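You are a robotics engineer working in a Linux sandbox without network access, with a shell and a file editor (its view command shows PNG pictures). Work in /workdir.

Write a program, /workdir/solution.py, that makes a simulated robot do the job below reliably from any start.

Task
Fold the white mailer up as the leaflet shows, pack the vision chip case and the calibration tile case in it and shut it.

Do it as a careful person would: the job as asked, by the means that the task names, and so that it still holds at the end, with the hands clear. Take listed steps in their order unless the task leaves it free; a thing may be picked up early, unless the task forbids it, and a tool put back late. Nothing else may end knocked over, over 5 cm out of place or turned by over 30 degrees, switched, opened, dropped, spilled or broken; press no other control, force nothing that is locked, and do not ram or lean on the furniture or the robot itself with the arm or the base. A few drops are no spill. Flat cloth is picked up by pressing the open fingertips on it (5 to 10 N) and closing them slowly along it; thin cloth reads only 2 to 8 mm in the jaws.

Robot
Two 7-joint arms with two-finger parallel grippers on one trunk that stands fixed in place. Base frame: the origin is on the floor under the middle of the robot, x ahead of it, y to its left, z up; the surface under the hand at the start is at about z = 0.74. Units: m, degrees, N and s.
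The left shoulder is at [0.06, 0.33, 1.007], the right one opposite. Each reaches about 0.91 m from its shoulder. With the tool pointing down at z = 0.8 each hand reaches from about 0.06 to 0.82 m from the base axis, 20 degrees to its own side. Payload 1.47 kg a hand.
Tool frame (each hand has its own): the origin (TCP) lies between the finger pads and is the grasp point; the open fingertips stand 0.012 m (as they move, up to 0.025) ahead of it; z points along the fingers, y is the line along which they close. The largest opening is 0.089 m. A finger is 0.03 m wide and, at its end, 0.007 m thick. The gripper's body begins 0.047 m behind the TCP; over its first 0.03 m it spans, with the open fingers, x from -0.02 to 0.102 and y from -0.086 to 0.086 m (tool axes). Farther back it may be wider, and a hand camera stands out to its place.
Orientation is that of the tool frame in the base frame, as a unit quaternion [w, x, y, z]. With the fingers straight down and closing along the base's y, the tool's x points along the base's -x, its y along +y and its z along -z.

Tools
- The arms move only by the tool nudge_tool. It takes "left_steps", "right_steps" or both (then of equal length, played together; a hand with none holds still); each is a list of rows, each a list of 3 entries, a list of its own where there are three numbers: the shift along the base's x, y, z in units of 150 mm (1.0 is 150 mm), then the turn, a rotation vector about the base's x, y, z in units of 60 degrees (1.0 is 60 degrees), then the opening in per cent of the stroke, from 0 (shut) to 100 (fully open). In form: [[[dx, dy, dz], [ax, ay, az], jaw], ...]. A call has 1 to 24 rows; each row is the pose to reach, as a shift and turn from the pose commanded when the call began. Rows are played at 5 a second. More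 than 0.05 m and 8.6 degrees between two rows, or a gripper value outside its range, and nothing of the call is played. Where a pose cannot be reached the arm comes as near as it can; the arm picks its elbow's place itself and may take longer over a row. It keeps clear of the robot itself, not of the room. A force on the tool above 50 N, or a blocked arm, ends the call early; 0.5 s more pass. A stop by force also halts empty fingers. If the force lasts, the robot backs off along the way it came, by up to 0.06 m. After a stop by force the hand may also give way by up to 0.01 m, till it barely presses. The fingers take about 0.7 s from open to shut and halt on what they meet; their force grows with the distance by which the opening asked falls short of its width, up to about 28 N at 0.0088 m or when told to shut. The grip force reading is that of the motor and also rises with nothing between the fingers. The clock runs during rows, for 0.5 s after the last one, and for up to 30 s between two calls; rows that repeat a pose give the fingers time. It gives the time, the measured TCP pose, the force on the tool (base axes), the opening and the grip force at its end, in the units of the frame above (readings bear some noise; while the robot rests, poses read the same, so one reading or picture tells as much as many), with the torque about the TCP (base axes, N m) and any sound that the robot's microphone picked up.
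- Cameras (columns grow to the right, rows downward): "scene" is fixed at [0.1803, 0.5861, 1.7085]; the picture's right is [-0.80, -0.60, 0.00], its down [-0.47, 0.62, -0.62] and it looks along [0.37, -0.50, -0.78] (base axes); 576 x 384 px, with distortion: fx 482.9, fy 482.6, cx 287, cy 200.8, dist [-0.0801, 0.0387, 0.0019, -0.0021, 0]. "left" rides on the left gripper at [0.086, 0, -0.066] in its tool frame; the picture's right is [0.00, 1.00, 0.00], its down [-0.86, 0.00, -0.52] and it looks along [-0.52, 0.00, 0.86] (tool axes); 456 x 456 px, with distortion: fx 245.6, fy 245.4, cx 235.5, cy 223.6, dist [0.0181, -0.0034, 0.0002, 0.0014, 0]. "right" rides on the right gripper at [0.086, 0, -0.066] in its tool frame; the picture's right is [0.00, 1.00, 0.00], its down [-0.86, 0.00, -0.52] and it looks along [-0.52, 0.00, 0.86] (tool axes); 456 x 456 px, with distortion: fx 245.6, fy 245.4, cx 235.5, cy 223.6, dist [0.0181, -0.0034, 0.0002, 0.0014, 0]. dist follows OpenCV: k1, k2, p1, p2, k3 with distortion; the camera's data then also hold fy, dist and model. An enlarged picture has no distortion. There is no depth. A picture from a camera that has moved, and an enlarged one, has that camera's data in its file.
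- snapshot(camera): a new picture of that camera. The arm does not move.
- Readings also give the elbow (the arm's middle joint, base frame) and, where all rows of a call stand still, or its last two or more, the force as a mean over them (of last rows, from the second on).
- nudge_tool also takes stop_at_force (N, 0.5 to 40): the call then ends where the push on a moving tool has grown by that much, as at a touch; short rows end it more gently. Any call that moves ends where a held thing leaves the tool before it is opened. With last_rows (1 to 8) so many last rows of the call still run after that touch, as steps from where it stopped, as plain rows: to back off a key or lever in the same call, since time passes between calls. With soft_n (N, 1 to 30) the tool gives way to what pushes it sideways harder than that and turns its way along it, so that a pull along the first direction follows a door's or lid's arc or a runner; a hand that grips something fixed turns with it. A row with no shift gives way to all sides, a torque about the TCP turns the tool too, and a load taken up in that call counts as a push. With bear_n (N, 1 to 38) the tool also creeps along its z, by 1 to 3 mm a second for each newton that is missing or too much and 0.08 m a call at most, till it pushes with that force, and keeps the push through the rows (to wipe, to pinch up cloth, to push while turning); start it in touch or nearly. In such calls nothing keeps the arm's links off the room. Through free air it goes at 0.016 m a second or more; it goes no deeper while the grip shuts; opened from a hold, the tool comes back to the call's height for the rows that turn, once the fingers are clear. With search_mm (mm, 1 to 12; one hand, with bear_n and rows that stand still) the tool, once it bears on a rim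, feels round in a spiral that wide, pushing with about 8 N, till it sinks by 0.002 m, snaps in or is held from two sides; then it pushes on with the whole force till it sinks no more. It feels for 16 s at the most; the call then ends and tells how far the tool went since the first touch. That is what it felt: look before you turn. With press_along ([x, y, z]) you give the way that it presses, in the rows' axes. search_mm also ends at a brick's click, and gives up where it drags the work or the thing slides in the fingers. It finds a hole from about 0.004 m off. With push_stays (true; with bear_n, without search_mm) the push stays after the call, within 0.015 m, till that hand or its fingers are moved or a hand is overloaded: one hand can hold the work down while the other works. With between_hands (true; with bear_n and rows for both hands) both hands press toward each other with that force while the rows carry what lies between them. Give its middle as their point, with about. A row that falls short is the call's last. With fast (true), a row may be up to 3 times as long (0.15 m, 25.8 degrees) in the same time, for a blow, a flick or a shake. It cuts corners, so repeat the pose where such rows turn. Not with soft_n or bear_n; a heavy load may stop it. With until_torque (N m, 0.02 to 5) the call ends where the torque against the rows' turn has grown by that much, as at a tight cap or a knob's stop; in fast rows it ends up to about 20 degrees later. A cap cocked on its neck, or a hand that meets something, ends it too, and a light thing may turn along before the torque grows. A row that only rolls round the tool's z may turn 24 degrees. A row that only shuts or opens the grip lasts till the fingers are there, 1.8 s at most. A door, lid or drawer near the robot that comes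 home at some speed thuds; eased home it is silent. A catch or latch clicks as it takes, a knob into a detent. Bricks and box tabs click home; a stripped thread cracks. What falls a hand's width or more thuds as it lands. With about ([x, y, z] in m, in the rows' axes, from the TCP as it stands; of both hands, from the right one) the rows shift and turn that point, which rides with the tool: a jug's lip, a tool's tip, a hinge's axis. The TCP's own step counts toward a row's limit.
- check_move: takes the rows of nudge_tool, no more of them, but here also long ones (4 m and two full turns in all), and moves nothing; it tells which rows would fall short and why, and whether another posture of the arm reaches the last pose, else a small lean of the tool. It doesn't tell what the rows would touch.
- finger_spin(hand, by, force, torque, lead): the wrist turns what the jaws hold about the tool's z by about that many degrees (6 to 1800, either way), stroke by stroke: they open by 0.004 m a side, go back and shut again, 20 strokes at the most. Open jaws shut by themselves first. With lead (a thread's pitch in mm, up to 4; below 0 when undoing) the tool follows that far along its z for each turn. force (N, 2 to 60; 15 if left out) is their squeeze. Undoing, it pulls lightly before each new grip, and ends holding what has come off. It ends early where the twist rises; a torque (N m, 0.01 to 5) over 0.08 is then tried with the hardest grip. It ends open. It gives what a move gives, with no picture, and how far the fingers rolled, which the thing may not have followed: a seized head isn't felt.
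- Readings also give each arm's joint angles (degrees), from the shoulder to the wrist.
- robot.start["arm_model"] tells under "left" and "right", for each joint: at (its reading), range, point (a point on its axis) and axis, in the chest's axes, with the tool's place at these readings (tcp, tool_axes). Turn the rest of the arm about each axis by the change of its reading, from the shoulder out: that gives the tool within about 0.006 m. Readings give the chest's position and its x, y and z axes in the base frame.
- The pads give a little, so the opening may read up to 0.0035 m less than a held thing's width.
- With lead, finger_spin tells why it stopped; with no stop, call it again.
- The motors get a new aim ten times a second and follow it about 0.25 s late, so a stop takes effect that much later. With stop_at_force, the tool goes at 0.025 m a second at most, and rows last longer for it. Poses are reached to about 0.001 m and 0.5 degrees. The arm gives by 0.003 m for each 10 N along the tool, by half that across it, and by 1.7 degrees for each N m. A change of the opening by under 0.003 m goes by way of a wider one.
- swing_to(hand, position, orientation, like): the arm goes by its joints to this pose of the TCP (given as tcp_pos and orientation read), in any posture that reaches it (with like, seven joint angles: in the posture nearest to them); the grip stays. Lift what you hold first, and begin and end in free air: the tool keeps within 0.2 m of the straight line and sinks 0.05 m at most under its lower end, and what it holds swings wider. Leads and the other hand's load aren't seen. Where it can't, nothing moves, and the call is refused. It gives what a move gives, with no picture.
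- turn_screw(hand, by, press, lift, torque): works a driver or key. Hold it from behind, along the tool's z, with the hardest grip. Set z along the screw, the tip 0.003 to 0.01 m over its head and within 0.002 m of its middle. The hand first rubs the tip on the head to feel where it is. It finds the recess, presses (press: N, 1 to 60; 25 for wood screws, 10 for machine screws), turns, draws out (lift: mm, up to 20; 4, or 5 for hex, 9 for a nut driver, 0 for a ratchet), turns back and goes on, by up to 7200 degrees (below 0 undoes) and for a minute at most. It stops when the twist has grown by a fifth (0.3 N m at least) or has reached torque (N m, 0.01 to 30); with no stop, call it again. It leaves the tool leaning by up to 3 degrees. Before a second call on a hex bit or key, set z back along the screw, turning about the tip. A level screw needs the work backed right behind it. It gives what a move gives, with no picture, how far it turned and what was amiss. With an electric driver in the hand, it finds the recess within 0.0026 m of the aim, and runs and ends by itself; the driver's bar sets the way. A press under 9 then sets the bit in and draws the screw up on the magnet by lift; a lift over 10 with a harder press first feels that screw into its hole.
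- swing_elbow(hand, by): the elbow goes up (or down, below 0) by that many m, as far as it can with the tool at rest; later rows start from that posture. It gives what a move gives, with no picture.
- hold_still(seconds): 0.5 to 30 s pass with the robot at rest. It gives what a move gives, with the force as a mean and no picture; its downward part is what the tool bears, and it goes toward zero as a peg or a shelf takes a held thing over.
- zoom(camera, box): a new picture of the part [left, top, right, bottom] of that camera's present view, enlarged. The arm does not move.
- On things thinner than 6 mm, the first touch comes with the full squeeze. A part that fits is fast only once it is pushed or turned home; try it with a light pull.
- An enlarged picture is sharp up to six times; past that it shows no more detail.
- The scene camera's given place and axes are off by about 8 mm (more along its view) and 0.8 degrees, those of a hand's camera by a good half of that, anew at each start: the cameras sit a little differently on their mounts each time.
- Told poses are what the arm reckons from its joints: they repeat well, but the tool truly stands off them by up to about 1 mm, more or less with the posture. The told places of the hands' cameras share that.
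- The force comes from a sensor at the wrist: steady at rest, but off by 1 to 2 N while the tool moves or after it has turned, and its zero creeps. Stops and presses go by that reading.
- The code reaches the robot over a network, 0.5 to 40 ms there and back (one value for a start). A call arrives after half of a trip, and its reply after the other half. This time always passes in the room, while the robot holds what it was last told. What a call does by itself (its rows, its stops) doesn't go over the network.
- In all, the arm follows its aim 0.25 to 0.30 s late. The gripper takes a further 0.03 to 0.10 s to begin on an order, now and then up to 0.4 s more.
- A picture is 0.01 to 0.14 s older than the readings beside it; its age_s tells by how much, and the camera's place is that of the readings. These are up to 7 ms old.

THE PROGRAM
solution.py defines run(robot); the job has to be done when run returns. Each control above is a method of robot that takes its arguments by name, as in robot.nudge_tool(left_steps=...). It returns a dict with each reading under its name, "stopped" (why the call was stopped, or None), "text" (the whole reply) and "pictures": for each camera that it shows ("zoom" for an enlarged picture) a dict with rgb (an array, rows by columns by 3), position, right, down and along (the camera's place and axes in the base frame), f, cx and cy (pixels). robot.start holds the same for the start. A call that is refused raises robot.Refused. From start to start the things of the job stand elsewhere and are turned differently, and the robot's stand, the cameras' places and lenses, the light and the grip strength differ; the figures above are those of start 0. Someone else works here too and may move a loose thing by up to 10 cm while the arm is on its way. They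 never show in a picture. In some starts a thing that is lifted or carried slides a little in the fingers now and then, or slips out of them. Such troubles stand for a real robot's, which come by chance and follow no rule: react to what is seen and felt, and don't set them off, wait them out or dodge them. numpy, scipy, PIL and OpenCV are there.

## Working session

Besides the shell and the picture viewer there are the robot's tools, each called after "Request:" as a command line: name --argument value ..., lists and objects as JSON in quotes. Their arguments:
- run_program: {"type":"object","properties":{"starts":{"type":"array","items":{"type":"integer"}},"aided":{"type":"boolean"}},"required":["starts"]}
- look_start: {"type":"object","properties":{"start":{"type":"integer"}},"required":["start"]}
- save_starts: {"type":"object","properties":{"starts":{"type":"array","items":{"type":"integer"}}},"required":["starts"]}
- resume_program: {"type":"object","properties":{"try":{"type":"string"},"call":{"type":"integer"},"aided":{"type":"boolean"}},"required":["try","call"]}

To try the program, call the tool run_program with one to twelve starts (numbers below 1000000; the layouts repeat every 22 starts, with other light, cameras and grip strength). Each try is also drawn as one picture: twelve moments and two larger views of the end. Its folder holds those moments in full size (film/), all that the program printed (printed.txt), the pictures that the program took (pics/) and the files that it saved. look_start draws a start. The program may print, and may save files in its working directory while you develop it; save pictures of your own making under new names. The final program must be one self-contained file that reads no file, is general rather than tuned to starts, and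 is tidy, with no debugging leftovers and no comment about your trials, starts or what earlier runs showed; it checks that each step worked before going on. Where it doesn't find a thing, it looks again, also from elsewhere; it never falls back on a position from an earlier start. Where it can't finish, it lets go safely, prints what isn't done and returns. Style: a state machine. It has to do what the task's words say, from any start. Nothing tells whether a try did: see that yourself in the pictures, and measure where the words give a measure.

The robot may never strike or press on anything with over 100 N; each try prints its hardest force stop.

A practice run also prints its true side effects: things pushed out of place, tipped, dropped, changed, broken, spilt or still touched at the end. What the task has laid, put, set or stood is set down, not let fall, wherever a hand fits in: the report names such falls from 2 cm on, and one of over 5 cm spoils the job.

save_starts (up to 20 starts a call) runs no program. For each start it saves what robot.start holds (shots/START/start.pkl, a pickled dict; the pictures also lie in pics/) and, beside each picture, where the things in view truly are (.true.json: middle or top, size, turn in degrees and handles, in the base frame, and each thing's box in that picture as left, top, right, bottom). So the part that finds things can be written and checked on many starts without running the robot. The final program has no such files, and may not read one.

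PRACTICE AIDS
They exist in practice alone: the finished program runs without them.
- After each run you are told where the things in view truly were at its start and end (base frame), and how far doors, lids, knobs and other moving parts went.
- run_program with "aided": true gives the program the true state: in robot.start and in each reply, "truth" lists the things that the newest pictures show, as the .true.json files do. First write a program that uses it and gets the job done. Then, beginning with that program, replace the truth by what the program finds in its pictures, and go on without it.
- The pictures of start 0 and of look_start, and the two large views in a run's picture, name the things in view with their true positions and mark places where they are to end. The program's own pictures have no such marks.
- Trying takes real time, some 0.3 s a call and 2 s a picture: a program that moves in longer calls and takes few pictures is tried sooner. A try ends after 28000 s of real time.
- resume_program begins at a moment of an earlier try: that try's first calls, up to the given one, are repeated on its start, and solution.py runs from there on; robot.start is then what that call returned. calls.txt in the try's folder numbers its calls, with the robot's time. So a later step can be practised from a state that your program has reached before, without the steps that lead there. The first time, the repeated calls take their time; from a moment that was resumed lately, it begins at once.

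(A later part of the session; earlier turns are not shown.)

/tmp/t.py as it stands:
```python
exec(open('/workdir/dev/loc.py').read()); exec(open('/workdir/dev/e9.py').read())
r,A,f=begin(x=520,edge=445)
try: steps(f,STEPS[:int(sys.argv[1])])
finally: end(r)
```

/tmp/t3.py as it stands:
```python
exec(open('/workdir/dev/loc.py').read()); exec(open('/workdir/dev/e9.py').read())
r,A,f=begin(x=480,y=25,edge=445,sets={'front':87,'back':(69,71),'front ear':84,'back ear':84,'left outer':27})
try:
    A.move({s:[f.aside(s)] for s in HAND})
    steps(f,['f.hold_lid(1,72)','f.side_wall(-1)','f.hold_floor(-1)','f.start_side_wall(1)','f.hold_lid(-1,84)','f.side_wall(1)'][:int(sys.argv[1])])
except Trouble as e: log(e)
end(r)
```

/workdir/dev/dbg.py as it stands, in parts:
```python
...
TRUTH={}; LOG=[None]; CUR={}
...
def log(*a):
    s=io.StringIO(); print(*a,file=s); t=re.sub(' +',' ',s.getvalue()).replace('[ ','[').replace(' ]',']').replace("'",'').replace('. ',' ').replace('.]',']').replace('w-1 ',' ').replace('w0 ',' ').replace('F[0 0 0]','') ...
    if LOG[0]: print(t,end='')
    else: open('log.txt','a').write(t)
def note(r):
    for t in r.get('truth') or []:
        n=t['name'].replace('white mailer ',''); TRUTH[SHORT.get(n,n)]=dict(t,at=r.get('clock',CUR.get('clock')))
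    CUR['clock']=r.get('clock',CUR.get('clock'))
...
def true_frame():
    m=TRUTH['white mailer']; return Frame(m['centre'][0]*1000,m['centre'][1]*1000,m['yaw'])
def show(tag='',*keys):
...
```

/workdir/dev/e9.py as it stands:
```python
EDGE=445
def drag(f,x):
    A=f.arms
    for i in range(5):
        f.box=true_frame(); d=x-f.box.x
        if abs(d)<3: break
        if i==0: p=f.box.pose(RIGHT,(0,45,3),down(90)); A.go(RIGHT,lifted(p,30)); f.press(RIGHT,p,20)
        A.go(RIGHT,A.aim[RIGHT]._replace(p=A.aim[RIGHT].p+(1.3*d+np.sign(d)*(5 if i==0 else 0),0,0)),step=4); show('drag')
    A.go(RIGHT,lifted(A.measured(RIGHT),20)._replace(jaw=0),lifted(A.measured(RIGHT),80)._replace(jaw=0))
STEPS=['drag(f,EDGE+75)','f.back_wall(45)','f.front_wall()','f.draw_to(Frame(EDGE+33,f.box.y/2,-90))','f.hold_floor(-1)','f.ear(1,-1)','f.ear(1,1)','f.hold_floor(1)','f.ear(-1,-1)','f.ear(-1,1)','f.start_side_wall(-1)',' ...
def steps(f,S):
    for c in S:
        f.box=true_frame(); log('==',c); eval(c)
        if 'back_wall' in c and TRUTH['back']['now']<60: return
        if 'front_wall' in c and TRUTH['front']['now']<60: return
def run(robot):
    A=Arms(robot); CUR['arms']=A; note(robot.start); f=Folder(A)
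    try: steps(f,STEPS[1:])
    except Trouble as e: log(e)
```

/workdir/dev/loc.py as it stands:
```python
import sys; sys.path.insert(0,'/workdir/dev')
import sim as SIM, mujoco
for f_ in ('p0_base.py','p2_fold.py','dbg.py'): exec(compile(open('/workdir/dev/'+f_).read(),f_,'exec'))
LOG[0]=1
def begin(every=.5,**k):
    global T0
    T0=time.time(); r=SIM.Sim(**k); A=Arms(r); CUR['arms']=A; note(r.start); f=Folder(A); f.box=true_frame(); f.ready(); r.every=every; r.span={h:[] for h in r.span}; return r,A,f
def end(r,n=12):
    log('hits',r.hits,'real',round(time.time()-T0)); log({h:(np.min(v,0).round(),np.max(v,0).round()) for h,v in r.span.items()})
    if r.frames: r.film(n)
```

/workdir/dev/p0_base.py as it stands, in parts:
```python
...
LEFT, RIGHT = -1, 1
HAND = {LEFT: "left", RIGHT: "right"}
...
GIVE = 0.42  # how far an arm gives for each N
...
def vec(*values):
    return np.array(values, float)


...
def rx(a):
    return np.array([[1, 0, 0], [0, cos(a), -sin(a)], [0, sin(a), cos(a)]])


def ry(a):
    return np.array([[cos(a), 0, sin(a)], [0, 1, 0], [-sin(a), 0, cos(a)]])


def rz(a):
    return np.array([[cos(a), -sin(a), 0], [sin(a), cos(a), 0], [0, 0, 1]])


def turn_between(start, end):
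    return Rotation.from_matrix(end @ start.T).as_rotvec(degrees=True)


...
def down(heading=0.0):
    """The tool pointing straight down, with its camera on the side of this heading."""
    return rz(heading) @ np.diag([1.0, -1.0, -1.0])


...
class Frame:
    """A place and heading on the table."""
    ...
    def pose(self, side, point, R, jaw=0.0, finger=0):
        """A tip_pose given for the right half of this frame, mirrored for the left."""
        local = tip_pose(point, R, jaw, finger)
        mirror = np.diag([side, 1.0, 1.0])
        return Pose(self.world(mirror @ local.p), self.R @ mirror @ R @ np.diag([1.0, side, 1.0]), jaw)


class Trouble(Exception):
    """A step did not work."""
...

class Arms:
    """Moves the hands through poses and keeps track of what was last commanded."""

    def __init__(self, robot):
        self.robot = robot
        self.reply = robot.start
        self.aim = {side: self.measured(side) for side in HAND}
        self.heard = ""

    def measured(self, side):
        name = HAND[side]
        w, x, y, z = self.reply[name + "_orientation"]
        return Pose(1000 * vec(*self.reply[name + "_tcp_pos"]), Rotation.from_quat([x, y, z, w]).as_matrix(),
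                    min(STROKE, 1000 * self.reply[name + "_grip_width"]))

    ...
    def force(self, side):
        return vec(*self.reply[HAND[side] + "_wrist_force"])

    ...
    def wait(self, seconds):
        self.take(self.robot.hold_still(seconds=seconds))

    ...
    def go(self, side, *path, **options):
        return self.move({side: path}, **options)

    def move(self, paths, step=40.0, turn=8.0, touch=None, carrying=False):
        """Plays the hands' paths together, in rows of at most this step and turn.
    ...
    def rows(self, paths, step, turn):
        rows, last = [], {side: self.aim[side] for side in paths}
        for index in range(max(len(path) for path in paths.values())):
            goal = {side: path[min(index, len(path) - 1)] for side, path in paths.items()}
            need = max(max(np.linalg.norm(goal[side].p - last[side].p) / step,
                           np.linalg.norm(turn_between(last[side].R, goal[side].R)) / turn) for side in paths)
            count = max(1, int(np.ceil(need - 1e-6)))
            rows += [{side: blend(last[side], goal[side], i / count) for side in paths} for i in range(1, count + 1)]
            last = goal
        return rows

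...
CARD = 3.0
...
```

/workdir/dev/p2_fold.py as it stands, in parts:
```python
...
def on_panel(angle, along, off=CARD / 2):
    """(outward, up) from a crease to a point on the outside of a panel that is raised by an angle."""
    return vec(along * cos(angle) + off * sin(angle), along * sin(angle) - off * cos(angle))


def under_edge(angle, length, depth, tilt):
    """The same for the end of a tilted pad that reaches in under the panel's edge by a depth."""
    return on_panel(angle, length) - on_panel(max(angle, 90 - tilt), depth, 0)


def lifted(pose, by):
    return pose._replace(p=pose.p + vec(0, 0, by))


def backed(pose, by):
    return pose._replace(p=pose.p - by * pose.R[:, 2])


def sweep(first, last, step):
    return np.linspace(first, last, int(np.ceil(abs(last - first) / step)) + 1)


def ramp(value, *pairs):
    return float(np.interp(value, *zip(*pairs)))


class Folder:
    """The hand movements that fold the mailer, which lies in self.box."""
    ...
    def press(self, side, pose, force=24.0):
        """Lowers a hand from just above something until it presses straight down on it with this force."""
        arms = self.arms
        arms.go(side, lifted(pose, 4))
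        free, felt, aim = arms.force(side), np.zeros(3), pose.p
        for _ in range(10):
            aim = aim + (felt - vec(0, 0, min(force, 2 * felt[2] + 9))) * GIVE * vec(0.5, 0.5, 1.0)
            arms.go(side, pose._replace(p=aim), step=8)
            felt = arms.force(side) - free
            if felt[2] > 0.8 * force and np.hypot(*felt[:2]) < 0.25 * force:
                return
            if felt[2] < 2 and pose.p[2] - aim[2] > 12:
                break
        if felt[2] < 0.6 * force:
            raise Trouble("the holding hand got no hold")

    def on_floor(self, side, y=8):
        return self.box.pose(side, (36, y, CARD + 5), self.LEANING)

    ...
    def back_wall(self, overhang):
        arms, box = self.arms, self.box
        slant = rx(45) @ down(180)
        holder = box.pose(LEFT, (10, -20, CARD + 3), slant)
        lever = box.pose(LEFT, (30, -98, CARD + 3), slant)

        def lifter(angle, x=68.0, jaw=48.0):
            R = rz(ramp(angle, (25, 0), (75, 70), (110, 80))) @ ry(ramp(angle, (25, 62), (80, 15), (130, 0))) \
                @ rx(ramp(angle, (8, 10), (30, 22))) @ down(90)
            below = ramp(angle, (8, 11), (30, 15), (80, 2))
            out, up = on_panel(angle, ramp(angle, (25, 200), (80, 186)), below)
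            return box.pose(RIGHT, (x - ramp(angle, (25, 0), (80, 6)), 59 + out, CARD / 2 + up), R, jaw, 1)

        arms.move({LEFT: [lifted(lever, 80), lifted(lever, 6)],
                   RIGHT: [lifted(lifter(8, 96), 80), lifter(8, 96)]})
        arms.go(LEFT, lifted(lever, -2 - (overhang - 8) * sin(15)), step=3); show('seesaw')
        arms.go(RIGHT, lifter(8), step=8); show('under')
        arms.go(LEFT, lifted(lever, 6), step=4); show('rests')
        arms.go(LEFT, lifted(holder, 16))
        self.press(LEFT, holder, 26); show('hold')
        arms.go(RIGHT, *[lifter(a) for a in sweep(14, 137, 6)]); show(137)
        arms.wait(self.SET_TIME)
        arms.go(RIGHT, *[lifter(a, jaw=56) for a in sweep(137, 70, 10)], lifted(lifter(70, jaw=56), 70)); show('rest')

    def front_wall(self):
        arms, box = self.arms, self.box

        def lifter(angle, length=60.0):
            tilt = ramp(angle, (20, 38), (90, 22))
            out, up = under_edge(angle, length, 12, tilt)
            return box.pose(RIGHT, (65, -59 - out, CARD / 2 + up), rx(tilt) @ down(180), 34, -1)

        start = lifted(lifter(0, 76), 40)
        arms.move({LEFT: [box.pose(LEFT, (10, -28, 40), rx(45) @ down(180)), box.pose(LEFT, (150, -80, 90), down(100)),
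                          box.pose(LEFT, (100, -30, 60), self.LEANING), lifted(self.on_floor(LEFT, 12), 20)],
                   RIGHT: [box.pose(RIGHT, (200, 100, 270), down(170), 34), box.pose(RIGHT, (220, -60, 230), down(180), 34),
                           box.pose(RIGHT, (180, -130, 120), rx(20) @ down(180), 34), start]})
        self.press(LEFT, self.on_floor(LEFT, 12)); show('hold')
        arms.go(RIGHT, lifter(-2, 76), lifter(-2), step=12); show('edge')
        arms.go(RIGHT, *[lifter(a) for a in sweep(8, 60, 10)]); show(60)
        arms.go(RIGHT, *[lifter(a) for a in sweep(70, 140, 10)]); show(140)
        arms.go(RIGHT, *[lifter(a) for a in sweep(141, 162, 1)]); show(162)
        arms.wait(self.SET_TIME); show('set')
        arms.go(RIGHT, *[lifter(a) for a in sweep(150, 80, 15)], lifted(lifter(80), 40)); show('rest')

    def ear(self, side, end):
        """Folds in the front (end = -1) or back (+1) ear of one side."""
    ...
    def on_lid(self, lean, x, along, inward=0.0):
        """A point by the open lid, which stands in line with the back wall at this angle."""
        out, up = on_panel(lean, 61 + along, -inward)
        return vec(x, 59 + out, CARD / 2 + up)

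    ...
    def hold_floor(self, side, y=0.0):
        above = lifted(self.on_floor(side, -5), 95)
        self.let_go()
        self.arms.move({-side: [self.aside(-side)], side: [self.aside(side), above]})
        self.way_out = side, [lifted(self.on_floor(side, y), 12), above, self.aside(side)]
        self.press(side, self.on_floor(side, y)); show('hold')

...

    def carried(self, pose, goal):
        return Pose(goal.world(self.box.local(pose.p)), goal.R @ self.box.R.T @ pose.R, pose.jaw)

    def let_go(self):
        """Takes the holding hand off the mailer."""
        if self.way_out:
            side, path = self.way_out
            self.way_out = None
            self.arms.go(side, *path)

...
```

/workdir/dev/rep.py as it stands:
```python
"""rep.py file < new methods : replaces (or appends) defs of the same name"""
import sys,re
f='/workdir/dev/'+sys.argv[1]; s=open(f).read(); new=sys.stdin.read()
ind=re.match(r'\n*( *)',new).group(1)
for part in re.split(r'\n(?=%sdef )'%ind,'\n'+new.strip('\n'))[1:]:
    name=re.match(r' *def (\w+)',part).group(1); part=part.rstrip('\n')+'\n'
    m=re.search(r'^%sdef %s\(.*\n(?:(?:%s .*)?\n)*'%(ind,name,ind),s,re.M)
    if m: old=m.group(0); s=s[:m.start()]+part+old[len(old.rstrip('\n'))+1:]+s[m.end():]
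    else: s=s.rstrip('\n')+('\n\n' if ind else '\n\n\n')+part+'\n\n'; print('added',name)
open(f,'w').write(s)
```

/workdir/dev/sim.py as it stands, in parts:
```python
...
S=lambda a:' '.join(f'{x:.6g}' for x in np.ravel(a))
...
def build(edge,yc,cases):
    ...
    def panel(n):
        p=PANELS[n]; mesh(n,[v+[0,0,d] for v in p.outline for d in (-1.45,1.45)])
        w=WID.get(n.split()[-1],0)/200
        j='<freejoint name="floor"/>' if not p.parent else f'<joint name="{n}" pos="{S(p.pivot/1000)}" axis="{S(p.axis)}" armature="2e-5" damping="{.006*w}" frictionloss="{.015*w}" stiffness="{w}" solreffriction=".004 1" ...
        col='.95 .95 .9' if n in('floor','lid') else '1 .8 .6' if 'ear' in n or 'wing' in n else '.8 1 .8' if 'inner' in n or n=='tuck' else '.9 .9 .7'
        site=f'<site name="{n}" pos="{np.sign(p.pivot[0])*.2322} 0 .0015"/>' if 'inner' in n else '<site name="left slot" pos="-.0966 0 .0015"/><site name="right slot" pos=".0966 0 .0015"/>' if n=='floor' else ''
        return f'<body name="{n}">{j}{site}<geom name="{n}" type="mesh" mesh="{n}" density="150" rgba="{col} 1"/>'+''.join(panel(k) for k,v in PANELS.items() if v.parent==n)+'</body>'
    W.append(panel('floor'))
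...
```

```bash
cd /workdir && python3 dev/rep.py p2_fold.py <<'E'
    def aside(self, side, camera=0.0):
        return self.box.pose(side, (215, -10, 130), ry(20) @ down(camera))

    def hold_lid(self, side, lean):
        """Takes the open lid by its root and holds it, and with it the back wall, upright."""
        arms, box = self.arms, self.box

        def pinch(angle, jaw=0.0):
            return box.pose(side, self.on_lid(angle, 73, 18), rx(angle - 90) @ ry(88) @ down(180), jaw)

        self.let_go()
        way = [self.aside(side, camera) for camera in (0, 90, 180)]
        arms.go(side, *way, backed(pinch(lean, 50), 90), pinch(lean, 50), pinch(lean)); show('pinch')
        self.way_out = side, [pinch(90), pinch(84, 50), backed(pinch(84, 50), 90)] + way[::-1]
        arms.go(side, *[pinch(a) for a in sweep(lean, 90, 5)], lifted(pinch(90), -4)); show('hold')
E
python3 - <<'E'
s=open('/workdir/dev/p0_base.py').read()
s=s.replace('''            need = max(max(np.linalg.norm(goal[side].p - last[side].p) / step,
                           np.linalg.norm(turn_between(last[side].R, goal[side].R)) / turn) for side in paths)
''','''            need = max(rows_between(last[side], goal[side], step, turn) for side in paths)
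''')
s=s.replace('''class Arms:''','''def rows_between(a, b, step, turn):
    only_rolls = np.allclose(a.p, b.p) and np.allclose(a.R[:, 2], b.R[:, 2])
    return max(np.linalg.norm(b.p - a.p) / step, np.linalg.norm(turn_between(a.R, b.R)) / (23 if only_rolls else turn))


class Arms:''')
open('/workdir/dev/p0_base.py','w').write(s)
E
python3 /tmp/t3.py 2 2>&1| cut -c1-200
```

```text
== f.hold_lid(1,72)
pinch 14.3 l[-216 -8 130]  r[72 86 77]w3 F[0.2 -0.3 0.7] @478,24,-90 back=70 front=87 lbe=84 lfe=84 lo=27 lid=2 rbe=84 rfe=84
hold 16.0 l[-216 -7 130]  r[72 64 81]w3 F[1.8 0.2 9.1] @477,24,-90 back=85 lid=6
== f.side_wall(-1)
90 22.5 l[-94 1 113]w24 F[-1.4 0.3 1.3] r[72 64 81]w3 F[1.9 -0.2 8.5] @477,24,-90 lbe=89 lfe=89 li=3 lo=88 lt=4
flat 24.8 l[-41 1 74]w24 F[0.2 0.7 2.3] r[71 64 81]w3 F[0.9 0.2 8.1] @477,25,-90 li=9 lt=83
over 26.1 l[-54 -3 71]w3  r[71 61 81] F[0.2 3.7 3.1] @480,24,-90 back=88 li=-1 lo=48 lt=47 lid=2
open 28.2 l[-90 1 72]w76  r[71 63 78] F[0.8 3 2.5] @476,23,-90 back=86 lo=46 lt=45
105 28.9 l[-84 1 69]w57  r[71 63 78]w3 F[0.2 0.1 2.5] @476,23,-90 lid=4
114 29.6 l[-86 1 62]w51  r[71 63 78]w3 F[0.2 -0.1 2.4] @476,23,-90 
124 30.3 l[-89 1 56]w44  r[71 63 78]w3 F[0.3 -0.2 2.5] @476,23,-90 
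133 31.0 l[-92 2 51]w38 F[-0.4 0.2 1.4] r[71 63 78]w3 F[0.4 -0.3 2.6] @476,23,-90 li=2 lo=37 lt=53
142 31.7 l[-93 2 46]w34 F[-0.7 0.1 2.1] r[71 63 78]w3 F[0.4 -0.3 2.8] @476,23,-90 li=4 lo=27 lt=63
152 32.4 l[-95 2 42]w28 F[-0.8 0 2.4] r[71 63 78]w3 F[0.4 -0.5 3] @476,23,-90 lo=22 lt=69
161 33.1 l[-97 2 39]w22 F[-0.8 0 2.5] r[71 64 78]w3 F[0.4 -0.4 3] @476,23,-90 li=5 lo=20 lt=73
171 33.8 l[-99 2 37]w16 F[-0.8 -0.2 2.6] r[71 64 78]w3 F[0.4 -0.2 3.3] @476,23,-90 lt=75
180 34.5 l[-102 2 36]w10 F[-0.7 -0.1 2.4] r[71 64 78]w3 F[0.3 -0.2 3.2] @476,23,-90 lo=17
squeeze 35.2 l[-100 2 37]w3 F[0.3 0.1 2.1] r[71 63 78]w3 F[-0.4 -0.5 2.9] @476,24,-90 lt=79
open 36.0 l[-101 2 36]w24 F[-0.8 -0.3 2.2] r[71 63 78]w3 F[-0.6 -0.1 2.7] @476,24,-90 lt=72
 ! 42.9 [left hand out of reach 0.184 [25 3 -1 129 175 -21 -161]]
rest 42.9 l[-216 -9 130]  r[71 63 78]w3 F[-0.3 0.1 2.2] @476,24,-90 li=0 lo=48 lt=43
hits {(left link-1, left inner): (30.4, 2.7)} real 9
{left: (([-44., -4., -35., 103., 27., -55., -104]), ([81., 34., 59., 138., 169., 50., 75])), right: (([-24., -3., -1., 106., 27., 47., -155]), ([11., 49., 29., 136., 81., 78., 81]))}
```

```bash
cd /workdir && python3 dev/rep.py p2_fold.py <<'E'
    def start_side_wall(self, side):
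        """Creases a side wall by its front edge, which overhangs the table, so that it stays half up."""
        arms, box = self.arms, self.box

        def lifter(angle, y=-49.0):
            out, up = on_panel(angle, 46, ramp(angle, (0, 22), (50, 21), (90, 14)))
            return box.pose(side, (103.2 + out, y, up), rx(60) @ down(90))

        way = [self.aside(side), self.aside(side, 90), box.pose(side, (160, -40, 130), ry(-10) @ down(90)),
               box.pose(side, (160, -80, 110), ry(-10) @ rx(60) @ down(90))]
        arms.go(side, *way, lifter(-5, -78), lifter(-5)); show('under')
        arms.go(side, *[lifter(a) for a in sweep(5, 55, 10)]); show(55)
        arms.go(side, *[lifter(a) for a in sweep(65, 95, 10)]); show('up')
        arms.wait(3.0)
        arms.go(side, *[lifter(a) for a in sweep(80, 40, 15)], lifter(40, -82), *way[:1:-1]); show('rest')

    def side_wall(self, side):
        """Raises a side wall and rolls its inner wall over the ears until its tabs are home."""
        arms, box = self.arms, self.box

        def hand(x, z, jaw, finger, tilt=0.0):
            return box.pose(side, (x, -8, z), ry(tilt) @ rx(4) @ down(270), jaw, finger)

        def lifter(angle, gap=0.0):
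            out, up = on_panel(angle, 126)
            return hand(103.2 + out + gap, up - ramp(angle, (50, 16), (90, 24)), 24, OUTER)

        def roll(angle, along=35.0):
            """The point on the inner wall's outside when it is rolled over by this angle."""
            up, inward = on_panel(min(90, 0.7 * angle), 6.6, 0) + on_panel(angle, along)
            return 103.2 - inward, 62.7 + up

        def squeezer(angle):
            x, z = roll(angle)
            return hand(x, z, 104.7 - x + ramp(angle, (105, 7), (150, 3), (180, 0)), INNER, ramp(angle, (110, -10), (145, 0)))

        OUTER, INNER = -1, 1
        arms.go(side, *[box.pose(side, (160, -25, 150), down(camera), 24) for camera in (90, 180, 265)],
                lifted(lifter(44, 6), 50), lifter(44, 6))
        arms.go(side, *[lifter(a) for a in sweep(50, 90, 8)]); show(90)
        arms.go(side, *[hand(*roll(a), 30, OUTER) for a in sweep(10, 95, 12)]); show('flat')
        x, z = roll(97)
        arms.go(side, hand(x, z, 2, OUTER), hand(x - 2, z, 2, INNER, -10)); show('over')
        arms.go(side, *[hand(x - 2, z, jaw, INNER, -10) for jaw in sweep(12, 66, 12)], hand(*roll(104), 66, INNER, -10)); show('open')
        for a in sweep(105, 180, 10):
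            arms.go(side, squeezer(a)); show(round(a))
        arms.go(side, arms.aim[side]._replace(jaw=0)); show('squeeze')
        arms.go(side, arms.aim[side]._replace(jaw=24)); show('open')
        arms.go(side, backed(arms.aim[side], 70), *[box.pose(side, (160, -25, 130), down(camera)) for camera in (265, 180, 90)],
                self.aside(side, 90), self.aside(side)); show('rest')
E
sed -i 's/sweep(lean, 90, 5)\], lifted(pinch(90), -4))/sweep(lean, 93, 5)], lifted(pinch(93), -5))/; s/self.way_out = side, \[pinch(90),/self.way_out = side, [pinch(93),/' dev/p2_fold.py
cat > /tmp/t3.py <<'E'
exec(open('/workdir/dev/loc.py').read()); exec(open('/workdir/dev/e9.py').read())
e=float(sys.argv[2])
r,A,f=begin(x=e+33,y=0,edge=e,sets={'front':87,'back':(69,71),'front ear':84,'back ear':84})
try:
    A.move({s:[f.aside(s)] for s in HAND})
    steps(f,['f.hold_floor(1)','f.start_side_wall(-1)','f.hold_lid(1,72)','f.side_wall(-1)','f.hold_floor(-1)','f.start_side_wall(1)','f.side_wall(1)'][:int(sys.argv[1])])
except Trouble as e: log(e)
end(r)
E
python3 /tmp/t3.py 4 445 2>&1| cut -c1-200
```

```text
== f.hold_floor(1)
hold 17.6 l[-214 -12 130]  r[37 -1 8] F[9.9 -13.2 38.4] @480,1,-90 back=70 front=87 lbe=84 lfe=84 rbe=84 rfe=84
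== f.start_side_wall(-1)
under 23.9 l[-147 -49 -26]  r[37 -1 8] F[5.2 -7.2 29.5] @481,1,-90 
55 25.6 l[-144 -65 24] F[-1.7 -3.2 -1.3] r[37 -2 8] F[0.3 0.7 22.4] @486,1,-93 lo=48
up 26.9 l[-110 -66 45] F[-2 -3.8 0.9] r[37 -2 8] F[0.9 0.9 22.6] @487,0,-94 lbe=88 lfe=89 lo=87
rest 34.1 l[-156 -59 130]  r[37 -2 8] F[4.4 -3.4 27.7] @486,0,-94 lo=46
== f.hold_lid(1,72)
pinch 42.8 l[-157 -58 130]  r[72 85 77]w3 F[0.2 -0.3 0.5] @485,-1,-94 
hold 44.7 l[-157 -60 130]  r[72 57 80] F[2.3 -3.4 7.2] @487,-1,-95 back=91 lid=2
== f.side_wall(-1)
90 51.2 l[-94 -4 102]w24 F[-0.9 0.2 0.7] r[71 58 77]w3 F[0.9 0.2 3.7] @484,-1,-94 li=3 lo=87 lt=4
flat 53.5 l[-47 -4 65]w30 F[-0.6 -0.5 2.9] r[71 58 77]w3 F[0.5 0.6 3.4] @485,-1,-95 lbe=90 li=8 lo=90 lt=83
over 54.6 l[-60 -4 64]w2 F[0.5 0.2 2.2] r[71 58 77]w3 F[0.6 0.4 3.5] @485,-1,-95 lo=88 lt=86
open 56.5 l[-94 -4 65]w66 F[0.4 0.1 2.1] r[71 58 77]w3 F[0.5 0.4 3.5] @485,-1,-95 lo=84 lt=96
105 57.2 l[-86 -4 63]w49 F[0.2 0.5 2] r[71 58 78]w3 F[0.3 0.5 3.4] @485,-1,-95 
114 57.9 l[-85 -2 61]w48 F[-0.8 -3.7 13.6] r[71 58 78]w3 F[0.4 -0.8 7.2] @486,-1,-95 
124 58.6 l[-85 6 63]w45 F[-1.4 -1.8 20.8] r[71 58 78]w3 F[2 -0.6 6.9] @486,-2,-95 li=5 lt=97
133 59.3 l[-86 11 64]w41 F[-3.3 -3.1 37.8] r[71 60 78]w3 F[5.3 -0.3 4.6] @485,-4,-95 back=89 li=1 lt=99 lid=4
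 ! 60.0 [force over 50 N]
a move was force over 50 N
hits {(left box, lid): (58.9, 9.0), (left box, tuck): (59.4, 0)} real 11
{left: (([-3., -4., -3., 118., -137., 34., -165]), ([33., 28., 47., 160., 28., 70., 168])), right: (([-17., -5., -15., 111., 25., 23., -162]), ([31., 45., 17., 137., 89., 85., 98]))}
```

```bash
cd /workdir && python3 - <<'E'
s=open('dev/p2_fold.py').read()
s=s.replace("ramp(angle, (110, -10), (145, 0))","ramp(angle, (110, 6), (145, 0))").replace("hand(x - 2, z, 2, INNER, -10)","hand(x, z, 2, INNER)")
s=s.replace("hand(x - 2, z, jaw, INNER, -10) for jaw in sweep(12, 66, 12)], hand(*roll(104), 66, INNER, -10)","hand(x, z, jaw, INNER, -5) for jaw in sweep(12, 72, 12)], hand(*roll(110), 72, INNER, 6)")
s=s.replace("for a in sweep(105, 180, 10):\n            arms.go(side, squeezer","for a in sweep(112, 180, 10):\n            arms.go(side, squeezer")
s=s.replace("roll(97)","roll(94)").replace("y=-49.0","y=-53.0").replace("rx(60) @ down(90)","rx(65) @ down(90)")
open('dev/p2_fold.py','w').write(s)
s=open('dev/sim.py').read()
s=s.replace('''return f'<body name="{n}">{j}{site}<geom name="{n}" type="mesh" mesh="{n}" density''','''lo,hi=p.outline.min(0)/1000,p.outline.max(0)/1000
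        shape=f'type="box" pos="{S((lo+hi)/2)}" size="{S((hi-lo)/2+[0,0,.00145])}"' if len(p.outline)==4 and 'inner' not in n else f'type="mesh" mesh="{n}"'
        return f'<body name="{n}">{j}{site}<geom name="{n}" {shape} density''')
open('dev/sim.py','w').write(s)
E
python3 /tmp/t3.py 7 445 2>&1| cut -c1-200
```

```text
== f.hold_floor(1)
hold 17.6 l[-214 -13 130]  r[37 -1 8] F[10 -13.3 37.8] @480,1,-90 back=69 front=87 lbe=84 lfe=84 rbe=84 rfe=84
== f.start_side_wall(-1)
under 24.1 l[-146 -54 -26]  r[37 -1 8] F[2.9 -4.4 27.5] @482,2,-90 
55 25.8 l[-144 -65 24] F[-0.1 -1.7 -3.3] r[37 -1 8] F[-1.2 2.1 20.6] @485,2,-92 lo=46
up 27.1 l[-112 -65 44] F[-1.9 -2.5 -2.5] r[37 -2 8] F[-1 2.3 20.5] @485,2,-92 lbe=88 lfe=89 lo=86
rest 34.6 l[-157 -52 130]  r[37 -2 8] F[0.1 1.2 21.9] @486,1,-93 lo=48
== f.hold_lid(1,72)
pinch 43.4 l[-158 -49 130]  r[71 87 77]w3 F[0 -0.4 0.7] @482,0,-93 lid=3
hold 45.3 l[-158 -49 130]  r[72 61 82]w3 F[2.6 -0.1 12.4] @482,0,-93 back=86 lid=7
== f.side_wall(-1)
90 51.8 l[-93 -7 102]w24 F[-0.9 0.1 0.9] r[71 61 82]w3 F[1.8 -0.2 11.6] @482,1,-93 li=4 lo=87 lt=4
flat 54.1 l[-47 -8 65]w30 F[-1.6 -1.5 3] r[71 61 82]w3 F[1.2 0.5 11.1] @482,1,-92 lbe=90 li=9 lo=90 lt=83
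over 55.0 l[-62 -7 66]w2 F[0.3 -0.7 2.5] r[71 60 82]w3 F[1.4 -0 11.4] @483,1,-92 lo=85 lt=86
open 57.1 l[-96 -7 53]w73 F[1.4 -1.8 5.1] r[71 61 82]w3 F[1.2 0.3 11.2] @483,1,-93 li=26 lo=79
112 57.8 l[-86 -7 52]w48 F[-0 0.7 1.9] r[71 60 82]w3 F[0.5 0.1 11.2] @483,1,-93 lo=84
122 58.5 l[-86 -7 46]w44 F[0.3 0.4 2.3] r[71 60 82]w3 F[0.7 0 11.4] @483,1,-93 lo=87 lt=93
131 59.2 l[-87 -7 42]w40 F[0.7 0.2 2.6] r[71 60 82]w3 F[0.8 -0.1 11.4] @483,1,-93 li=28 lo=88 lt=99
141 59.9 l[-89 -7 39]w35 F[0.8 -0.3 3.7] r[71 60 82]w3 F[0.9 -0.1 11.4] @483,1,-93 li=32 lt=102
151 60.6 l[-90 -7 36]w30 F[1.4 -0.1 4] r[71 60 82]w3 F[0.8 -0.1 11.4] @483,1,-93 li=39 lo=90
161 61.3 l[-93 -6 33]w24 F[0.4 -0.4 5.2] r[71 60 82]w3 F[0.8 -0.2 11.4] @483,1,-93 li=50
170 62.0 l[-96 -6 32]w17 F[-0.9 -0.7 6.2] r[71 60 82]w3 F[0.8 -0.3 11.5] @483,1,-93 li=62
180 62.7 l[-99 -6 31]w11 F[-2 -0.9 6.8] r[71 60 82]w3 F[1 -0.4 11.6] @483,1,-93 li=74
 ! 63.4 [heard: a click]
squeeze 63.4 l[-100 -6 31]w9 F[-4.4 -1.8 8.1] r[71 60 82]w3 F[1.6 -0.1 11.8] @483,1,-93 li=88 lt=92
open 64.1 l[-99 -9 28]w24  r[71 60 82]w3 F[1.3 -0.1 11.6] @483,1,-93 
rest 70.8 l[-214 -11 130]  r[71 60 82]w3 F[0.8 0.3 11.2] @483,1,-93 
== f.hold_floor(-1)
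hold 87.3 l[-37 -0 8] F[-9.1 -13.5 37.4] r[214 -12 130]  @485,0,-92 back=84 lid=-0
== f.start_side_wall(1)
under 94.0 l[-37 -0 8] F[-1.9 -3.4 26.3] r[146 -54 -26]  @486,-1,-93 
55 95.7 l[-37 -1 8] F[1.7 2.4 20.1] r[144 -64 24] F[0.6 -2.2 -3] @489,-1,-91 ro=48
up 97.0 l[-37 -1 8] F[1.2 2.7 20.1] r[112 -65 45] F[1.7 -2.6 -2.7] @490,-1,-90 rbe=89 rfe=89 ro=86
rest 104.5 l[-37 -1 8] F[-0.2 1.1 22] r[157 -52 130]  @490,-0,-90 ro=47
== f.side_wall(1)
90 111.1 l[-37 -1 8] F[-0.5 0.5 22.6] r[93 -7 102]w24 F[0.9 0 0.9] @490,-0,-90 ri=4 ro=87 rt=4
flat 113.4 l[-37 -1 8] F[-0.5 0.4 22.7] r[47 -7 65]w30 F[1.2 -1.7 3] @490,-0,-90 ri=10 ro=90 rt=83
over 114.3 l[-37 -1 8] F[-0.5 0.4 22.7] r[62 -7 66]w2 F[-0.4 -0.6 2.2] @490,-0,-90 ro=83 rt=88
open 116.4 l[-37 -1 8] F[-0.3 0.5 22.5] r[96 -7 54]w73 F[-2.1 -1.5 5.3] @490,-0,-90 ri=31 ro=78 rt=80
112 117.1 l[-37 -1 8] F[-0.3 0.5 22.5] r[86 -6 53]w48 F[-0.4 0.2 3.7] @490,-0,-90 rbe=98 ri=37 ro=84 rt=75
122 117.8 l[-37 -1 8] F[-0.3 0.5 22.5] r[87 -6 47]w44 F[-0.2 1.2 2.3] @490,-0,-90 back=86 rbe=89 rt=84
131 118.5 l[-37 -1 8] F[-0.3 0.4 22.6] r[88 -6 42]w40 F[-0.5 0.8 2.6] @490,-0,-90 ro=87 rt=92
141 119.2 l[-37 -1 8] F[-0.3 0.4 22.6] r[90 -6 38]w35 F[-0.5 0.3 2.9] @490,-0,-90 ri=39 rt=98
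151 119.9 l[-36 -1 8] F[-0.3 0.4 22.6] r[91 -6 36]w30 F[-1.3 -0.1 3.7] @490,-0,-90 ri=43 ro=90 rt=101
161 120.6 l[-36 -1 8] F[-0.2 0.4 22.6] r[93 -6 33]w24 F[-1 -0.2 4.5] @490,-0,-90 ri=53
170 121.3 l[-36 -1 8] F[-0.3 0.4 22.6] r[96 -6 32]w17 F[0.1 -0.5 5.5] @490,-0,-90 ri=64
180 122.0 l[-36 -1 8] F[-0.3 0.4 22.6] r[99 -6 31]w11 F[1.4 -0.7 6] @490,-0,-90 ri=76
 ! 122.7 [heard: a click]
squeeze 122.7 l[-37 -1 8] F[-0.4 0.3 22.7] r[100 -6 31]w9 F[4.7 -2 7.1] @490,-0,-90 ri=88 rt=92
open 123.4 l[-37 -1 8] F[-0.4 0.2 22.8] r[100 -8 28]w24  @490,-0,-90 
rest 130.0 l[-37 -1 8] F[-0.3 0.1 22.9] r[215 -10 130]  @490,-0,-90 
hits {} real 24
{left: (([-3., -4., -6., 124., -137., 25., -163]), ([31., 33., 51., 162., 42., 81., 170])), right: (([-22., -6., -15., 109., -137., 23., -161]), ([31., 47., 62., 161., 86., 89., 164]))}
```

```bash
cd /workdir && python3 dev/rep.py p2_fold.py <<'E'
    def draw_to(self, goal):
        """Draws the mailer to a new place by its front wall."""
        arms = self.arms

        def pinch(box, jaw):
            return box.pose(RIGHT, (45, -59, 38), down(180), jaw)

        self.let_go()
        arms.go(RIGHT, backed(pinch(self.box, 44), 50), pinch(self.box, 44), pinch(self.box, 0)); show('pinch')
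        arms.go(RIGHT, pinch(goal, 0), step=10); show('drawn')
        self.box = goal
        arms.go(RIGHT, pinch(goal, 30), backed(pinch(goal, 30), 50), goal.pose(RIGHT, (215, -50, 130), down(180)),
                *[self.aside(RIGHT, camera) for camera in (180, 90, 0)]); show('free')
E
python3 - <<'E'
s=open('/workdir/dev/p2_fold.py').read()
s=s.replace("""        self.press(LEFT, self.on_floor(LEFT, 12)); show('hold')
""","""        self.way_out = LEFT, [lifted(self.on_floor(LEFT, 12), 12), lifted(self.on_floor(LEFT, 5), 95), self.aside(LEFT)]
        self.press(LEFT, self.on_floor(LEFT, 12), 28); show('hold')
""")
a=s.index("    def carried("); b=s.index("    def ",a+10); s=s[:a]+s[b:]
s=s.replace("return 103.2 - inward, 62.7 + up","return 103.2 - inward, 62.7 + up + ramp(angle, (120, 0), (180, 2))")
open('/workdir/dev/p2_fold.py','w').write(s)
E
cat > dev/e10.py <<'E'
STEPS=['f.draw_to(Frame(EDGE+33,0,-90))','f.hold_floor(-1)','f.ear(1,-1)','f.ear(1,1)','f.hold_floor(1)','f.ear(-1,-1)','f.ear(-1,1)','f.start_side_wall(-1)','f.hold_lid(1,71)','f.side_wall(-1)','f.hold_floor(-1)','f.start_side_wall(1)','f.side_wall(1)','f.draw_to(Frame(EDGE+90,0,-90))']
def run(robot):
    A=arms=Arms(robot); CUR['arms']=A; note(robot.start); f=Folder(A); box=f.box=true_frame()
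    def lifter(angle, length=60.0):
        tilt = ramp(angle, (20, 38), (90, 22))
        out, up = under_edge(angle, length, 12, tilt)
        return box.pose(RIGHT, (65, -59 - out, CARD / 2 + up), rx(tilt) @ down(180), 34, -1)
    A.aim[1]=A.aim[1]._replace(p=A.aim[1].p-(A.force(1)-[-.5,-1.5,0])*.45); A.aim[-1]=A.aim[-1]._replace(p=A.aim[-1].p-(A.force(-1)-[1,0,1.6])*.45)
    try:
        arms.go(RIGHT, *[lifter(a) for a in sweep(143, 162, 1)]); show(162)
        arms.wait(6); show('set')
        arms.go(RIGHT, *[lifter(a) for a in sweep(150, 80, 15)], lifted(lifter(80), 40)); show('rest')
        arms.go(LEFT, lifted(arms.aim[LEFT],40))
        for s in HAND: A.aim[s]=A.measured(s)
        f.way_out = LEFT, [lifted(f.on_floor(LEFT, 5), 95), f.aside(LEFT)]
        for c in STEPS:
            f.box=true_frame(); log('==',c); eval(c)
            if c=='f.side_wall(-1)' and TRUTH['left inner']['now']<70: return
        show('all')
    except Trouble as e: log(e)
E
python3 /tmp/t.py 10 2>&1 | tail -n +9 | grep -v "^==" | cut -c1-170; ./mk.sh p0_base.py p2_fold.py dbg.py e9.py e10.py
```

```text
hits {(left palm, tuck): (31.3, 15.9)} real 15
{left: (([-4., -9., 2., 117., -111., 26., 47]), ([34., 31., 28., 141., 39., 68., 94])), right: (([-53., -35., 0., 62., -24., -11., -78]), ([10., 71., 100., 158., 49., 81.
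Traceback (most recent call last):
  File "/tmp/t.py", line 3, in <module>
    try: steps(f,STEPS[:int(sys.argv[1])])
         ~~~~~^^^^^^^^^^^^^^^^^^^^^^^^^^^^
  File "<string>", line 13, in steps
  File "<string>", line 1, in <module>
  File "p2_fold.py", line 108, in front_wall
  File "p2_fold.py", line 62, in press
Trouble: the holding hand got no hold
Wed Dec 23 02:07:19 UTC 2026
```

```bash
cd /workdir && sed -i 's/^            felt = arms.force(side) - free$/            felt = arms.force(side) - free; log("  press",aim-pose.p,felt,self.box.local(arms.tip(side)))/' dev/p2_fold.py; python3 /tmp/t.py 3 2>&1 | tail -n +5 | cut -c1-170 | head -32;  sed -i 's/; log("  press".*$//' dev/p2_fold.py
```

```text
rests 16.0 l[-30 -98 12]  r[57 258 39]w48 F[0.1 0.1 -0.2] @520,-0,-90 tilt5 back=0 front=-1 lid=0
 press [0 0 -3.8] [-2.9 2.2 7.6] [-9 -18 5.8]
 press [-0.6 0.5 -10.8] [-8.1 5.5 21.4] [-7 -14.6 5.9]
 press [-2.3 1.6 -12.7] [-4.3 2.8 20.3] [-6.8 -14.4 5.9]
 press [-3.2 2.2 -15.1] [-7.4 4.8 26.3] [-6.6 -14.2 5.9]
 press [-4.8 3.2 -15] [2.7 -1.9 16.5] [-6.6 -14.2 6]
 press [-4.2 2.8 -18.9] [-13.6 8.8 37.1] [-6 -13.4 5.8]
 press [-7.1 4.7 -14.3] [4.4 -2.9 14.3] [-8.3 -16.6 6]
 press [-6.1 4.1 -19.2] [-13.6 8.9 37.7] [-7.2 -15.1 5.9]
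 press [-9 5.9 -14.3] [4.7 -3 14.2] [-9.6 -18.4 6]
 press [-8 5.3 -19.2] [-13.7 9 38] [-8.4 -16.8 5.9]
hold 24.8 l[-9 -19 6]w-2 F[-9.4 -13.4 38] r[65 255 39]w48 F[0.7 0.7 -0.5] @522,-0,-88 back=5 lid=4
137 31.8 l[-9 -19 6]w-2 F[-0.4 -1.7 24.2] r[53 -99 137]w49 F[0.9 6.1 6.4] @525,-1,-88 back=131 lid=8
rest 40.5 l[-9 -19 6] F[-0.3 -1.8 26.2] r[54 99 258]w56  @524,-2,-88 back=79 lid=1
== f.front_wall()
 press [0 0 -3.8] [-3.1 1.9 7.7] [-34.8 14 8]
 press [-0.7 0.4 -10.8] [-8.2 4.9 21.3] [-32.8 17.2 8.1]
 press [-2.4 1.4 -13.6] [-8.8 5.1 25.5] [-32.6 17.3 8.1]
 press [-4.2 2.5 -14.7] [-3.2 1.1 21.3] [-32.6 17.4 8.2]
 press [-4.9 2.7 -17.5] [-9.4 5.4 30.9] [-32.5 17.6 8.1]
 press [-6.9 3.9 -16.3] [3.9 -3.7 16.5] [-32.6 17.4 8.2]
 press [-6 3.1 -21.1] [-15.2 9.5 41] [-32.2 18.2 8.2]
 press [-9.2 5.1 -15.6] [4.9 -3.8 15] [-34.4 15.1 8.3]
 press [-8.2 4.3 -21.1] [-15.2 9.8 41.3] [-33.7 16.2 8.2]
 press [-11.4 6.3 -15.5] [4.9 -3.6 15] [-35.9 13.1 8.3]
hits {(left palm, tuck): (31.3, 15.9)} real 11
{left: (([-4., -9., 2., 117., -111., 26., 47]), ([34., 31., 28., 141., 39., 68., 94])), right: (([-53., -35., 0., 62., -24., -11., -78]), ([10., 71., 100., 158., 49., 81.
Traceback (most recent call last):
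  File "/tmp/t.py", line 3, in <module>
    try: steps(f,STEPS[:int(sys.argv[1])])
         ~~~~~^^^^^^^^^^^^^^^^^^^^^^^^^^^^
  File "<string>", line 13, in steps
```

```bash
cd /workdir && python3 dev/rep.py p2_fold.py <<'E'
    def press(self, side, pose, force=24.0):
        """Lowers a hand from just above something until it presses straight down on it with this force."""
        arms = self.arms
        arms.go(side, lifted(pose, 4))
        free, felt, aim = arms.force(side), np.zeros(3), pose.p
        for _ in range(10):
            share = 1.0 if felt[2] < 0.5 * force else 0.6
            aim = aim + (felt - vec(0, 0, min(force, 2 * felt[2] + 9))) * GIVE * share
            arms.go(side, pose._replace(p=aim), step=8)
            felt = arms.force(side) - free
            if felt[2] > 0.8 * force and np.hypot(*felt[:2]) < 0.2 * force:
                return
            if felt[2] < 2 and pose.p[2] - aim[2] > 12:
                break
        if felt[2] < 0.6 * force:
            raise Trouble("the holding hand got no hold")
E
sed -i 's/(10, -20, CARD + 3), slant/(10, -27, CARD + 3), slant/; s/self.press(LEFT, holder, 26)/self.press(LEFT, holder, 33)/' dev/p2_fold.py; python3 /tmp/t.py 10 2>&1 | tail -n +6 | grep -v "^==" | cut -c1-170; ./mk.sh p0_base.py p2_fold.py dbg.py e9.py e10.py
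```

```text
hold 24.6 l[-10 -26 6]w-2 F[-8.8 -13 43.7] r[59 254 39]w48 F[1 0.7 -0.6] @525,-3,-89 back=6 lid=4
137 31.6 l[-10 -26 6]w-2 F[-0.5 -0.8 30.9] r[52 -104 133]w49 F[0.3 3.7 3.1] @527,-3,-88 back=132 lid=9
rest 40.3 l[-9 -26 6]w-2 F[-0.2 -0.8 31.6] r[51 97 258]w56  @527,-3,-88 back=80 lid=1
hold 56.5 l[-32 19 8] F[-4.4 -6.7 32.2] r[66 -113 41]w34  @525,-2,-88 back=75
edge 58.2 l[-32 18 8] F[-3 -4.8 30.4] r[66 -97 -1]w34 F[0.1 -1.1 -0.2] @526,-3,-89 
60 60.1 l[-32 18 8] F[-1.4 -2.5 28.1] r[66 -71 49]w34 F[-0.5 -1.5 -3.7] @526,-3,-88 front=58
140 62.2 l[-32 18 8] F[-0.6 -1.3 26.9] r[66 -9 39]w35 F[2.7 -6.7 6.1] @526,-3,-88 front=139 lfe=-3 rfe=-3
162 67.1 l[-31 15 8] F[1.5 3.7 23.6] r[66 -1 30]w35 F[2.9 -11.9 21.3] @532,-2,-88 back=77 front=154 lfe=-13 rfe=-13
set 73.1 l[-32 15 8] F[0.7 6.7 21.7] r[66 -3 29]w33 F[-1.1 1.9 7.4] @534,-0,-88 
rest 75.0 l[-32 15 8] F[0.2 6.7 22.3] r[67 -63 95]w34  @534,0,-87 front=150
pinch 79.2 l[-211 -13 130]  r[46 -59 38]w3 F[0.1 0.1 0.1] @534,1,-87 back=75 front=90 lfe=1 rfe=1
drawn 80.9 l[-210 33 130]  r[46 -59 38]w3 F[-0 -0.1 0] @478,1,-90 back=73
free 86.8 l[-210 33 130]  r[216 -10 130]  @478,1,-90 
hold 96.8 l[-36 -0 8] F[-8.3 -10.7 34.5] r[215 -12 130]  @479,0,-90 
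ear 102.7 l[-35 -5 9] F[-7.6 7.3 23.4] r[63 -78 23] F[1.4 -2.1 2.2] @504,12,-72 tilt1 back=74 front=112 rfe=10 ro=-3 rt=2
rest 107.4 l[-34 -6 8] F[-4.3 6.5 21.8] r[159 -93 77]  @502,10,-72 front=106 ro=-1
ear 112.2 l[-34 -6 8] F[-3.4 4.9 21.5] r[72 36 23] F[1.5 -0.6 0.5] @501,9,-72 front=98 rbe=151
rest 116.9 l[-34 -6 8] F[-2.9 4 21.7] r[169 22 77]  @500,8,-72 rbe=89
hold 129.4 l[-213 -10 130]  r[37 3 8] F[2 -7 29.3] @501,11,-72 
 ! 133.3 [left hand out of reach 0.060 [95 -22 -49 181 30 -35 148]]
ear 137.0 l[-71 -90 21] F[-5.7 -4.7 0.6] r[30 -9 8] F[10.9 6.3 23.2] @535,-4,-91 lfe=20
rest 141.7 l[-164 -108 77]  r[30 -10 8] F[6.4 6.1 20.7] @534,-1,-92 lfe=8
ear 146.7 l[-71 36 23] F[-1.5 -0.6 0.5] r[30 -10 8] F[5.2 4.4 21.6] @532,1,-92 lbe=151
rest 151.4 l[-167 20 77]  r[30 -10 8] F[4.3 3.5 22] @532,2,-92 lbe=90
hits {(left palm, tuck): (31.1, 12.0), (left link-1, front): (100.3, 16.1), (left palm, left wing): (109.7, 0.6), (right link1, front): (134.8, 23.1), (right palm, lid): 
{left: (([-4., -69., -135., 102., -111., -52., 48]), ([166., 31., 28., 172., 47., 68., 151])), right: (([-105., -58., 0., 62., -26., -19., -107]), ([13., 71., 139., 159.,
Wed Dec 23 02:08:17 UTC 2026
```

```bash
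cd /workdir && python3 dev/rep.py p2_fold.py <<'E'
    def ear(self, side, end):
        """Folds in the front (end = -1) or back (+1) ear of one side."""
        arms, box = self.arms, self.box
        first, wall = (-30, 60) if end < 0 else (0, 62)

        def pusher(angle, gap=0.0):
            out, inward = on_panel(angle, ramp(angle, (0, 45), (90, 38)), ramp(angle, (0, 14), (90, 13)) + gap)
            R = rz(-end * ramp(angle, (0, -10), (30, -5), (140, 35))) @ ry(40) @ down()
            return box.pose(side, (100 + out, end * (wall - inward), ramp(angle, (0, 16), (90, 23))), R)

        arms.go(side, backed(pusher(first, 14), 80), pusher(first, 14))
        arms.go(side, *[pusher(a) for a in sweep(first, 30, 15)]); show('ear30')
        arms.go(side, *[pusher(a) for a in sweep(45, 155, 15)]); show('ear')
        arms.wait(3.0)
        arms.go(side, *[pusher(a) for a in sweep(135, 75, 20)], backed(pusher(70), 70)); show('rest')
E
sed -i 's/sweep(141, 162, 1)/sweep(141, 159, 0.8)/' dev/p2_fold.py; sed -i 's/sweep(143, 162, 1)/sweep(143, 159, 0.8)/' dev/e10.py; python3 /tmp/t.py 10 2>&1 | tail -n +14 | grep -v "^==" | cut -c1-170; ./mk.sh p0_base.py p2_fold.py dbg.py e9.py e10.py
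```

```text
162 67.5 l[-31 15 8] F[0.6 2.1 25.2] r[66 -2 31]w35 F[2.4 -9.3 16.9] @531,-2,-88 back=77 front=152 lfe=-12 rfe=-12
set 73.5 l[-32 15 8] F[1 6.4 22] r[66 -4 30]w34 F[-0.9 1.1 5.2] @533,-0,-88 
rest 75.4 l[-31 14 8] F[-1.9 1.7 25.3] r[67 -62 95]w34  @534,-0,-87 front=96 lfe=-1 rfe=-0
pinch 79.6 l[-212 -13 130]  r[46 -59 38]w3 F[-0.1 -0.3 -0.2] @534,1,-87 back=75 front=90
drawn 81.3 l[-211 33 130]  r[46 -59 38]w3 F[-0.1 -0.1 -0.2] @478,0,-90 back=73
free 87.2 l[-211 33 130]  r[216 -10 130]  @478,0,-90 
hold 97.2 l[-36 -0 8] F[-8.3 -10.7 34.4] r[215 -12 130]  @479,0,-90 
ear30 100.4 l[-36 -0 8] F[-3.2 -2.4 25.9] r[144 -59 17] F[3.4 -4.3 2.2] @482,0,-89 front=99 rfe=12
ear 102.7 l[-35 -5 8] F[-5.5 7.3 21.1] r[63 -75 23] F[0.8 -1.2 1.4] @501,10,-74 back=75 front=114 rfe=3
rest 107.4 l[-35 -5 8] F[-4.2 5.9 21.4] r[160 -90 75]  @500,9,-73 front=106 rfe=5
ear30 110.6 l[-35 -5 8] F[-3.7 4.9 21.6] r[144 54 19] F[0.1 1.1 -0.3] @500,8,-73 back=85 rbe=26
ear 112.9 l[-35 -5 8] F[-3.4 4.2 21.9] r[72 36 23] F[1.5 -0.6 0.5] @499,8,-73 back=75 rbe=151
rest 117.6 l[-34 -5 8] F[-2.9 3.5 21.9] r[170 24 75]  @498,7,-73 front=96 rbe=89
hold 130.1 l[-213 -9 130]  r[37 3 8] F[2.4 -7.8 30.1] @499,10,-73 
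ear30 133.9 l[-145 -57 17] F[-3.7 -5.1 3.2] r[37 3 8] F[1.3 -2.4 25.7] @501,10,-74 front=101 lfe=12
ear 136.2 l[-69 -92 23] F[-1.3 -1.7 1.1] r[26 -13 9] F[7.4 5.4 27] @535,-5,-93 front=97 lfe=7
rest 140.9 l[-164 -116 75]  r[26 -14 9] F[6.4 3.5 28.1] @535,-4,-93 
ear30 144.2 l[-144 53 19] F[-0.1 1.2 -0.2] r[26 -15 9] F[5.1 3.4 27.7] @535,-4,-94 back=86 lbe=26
ear 146.5 l[-72 34 23] F[-1.5 -0.5 0.5] r[26 -15 9] F[4.3 3.2 27.6] @535,-3,-94 back=76 lbe=150
rest 151.2 l[-169 21 75]  r[26 -15 9] F[3.2 3.2 27.1] @535,-3,-94 lbe=88
hits {(left palm, tuck): (31.1, 12.0), (left link-1, front): (99.9, 14.3), (right link1, front): (133.4, 20.1)} real 37
{left: (([-4., -17., -18., 88., -111., 20., 27]), ([44., 46., 28., 157., 128., 68., 100])), right: (([-105., -58., 0., 62., -26., -19., -107]), ([14., 71., 139., 158., 91
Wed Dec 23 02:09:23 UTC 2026
```

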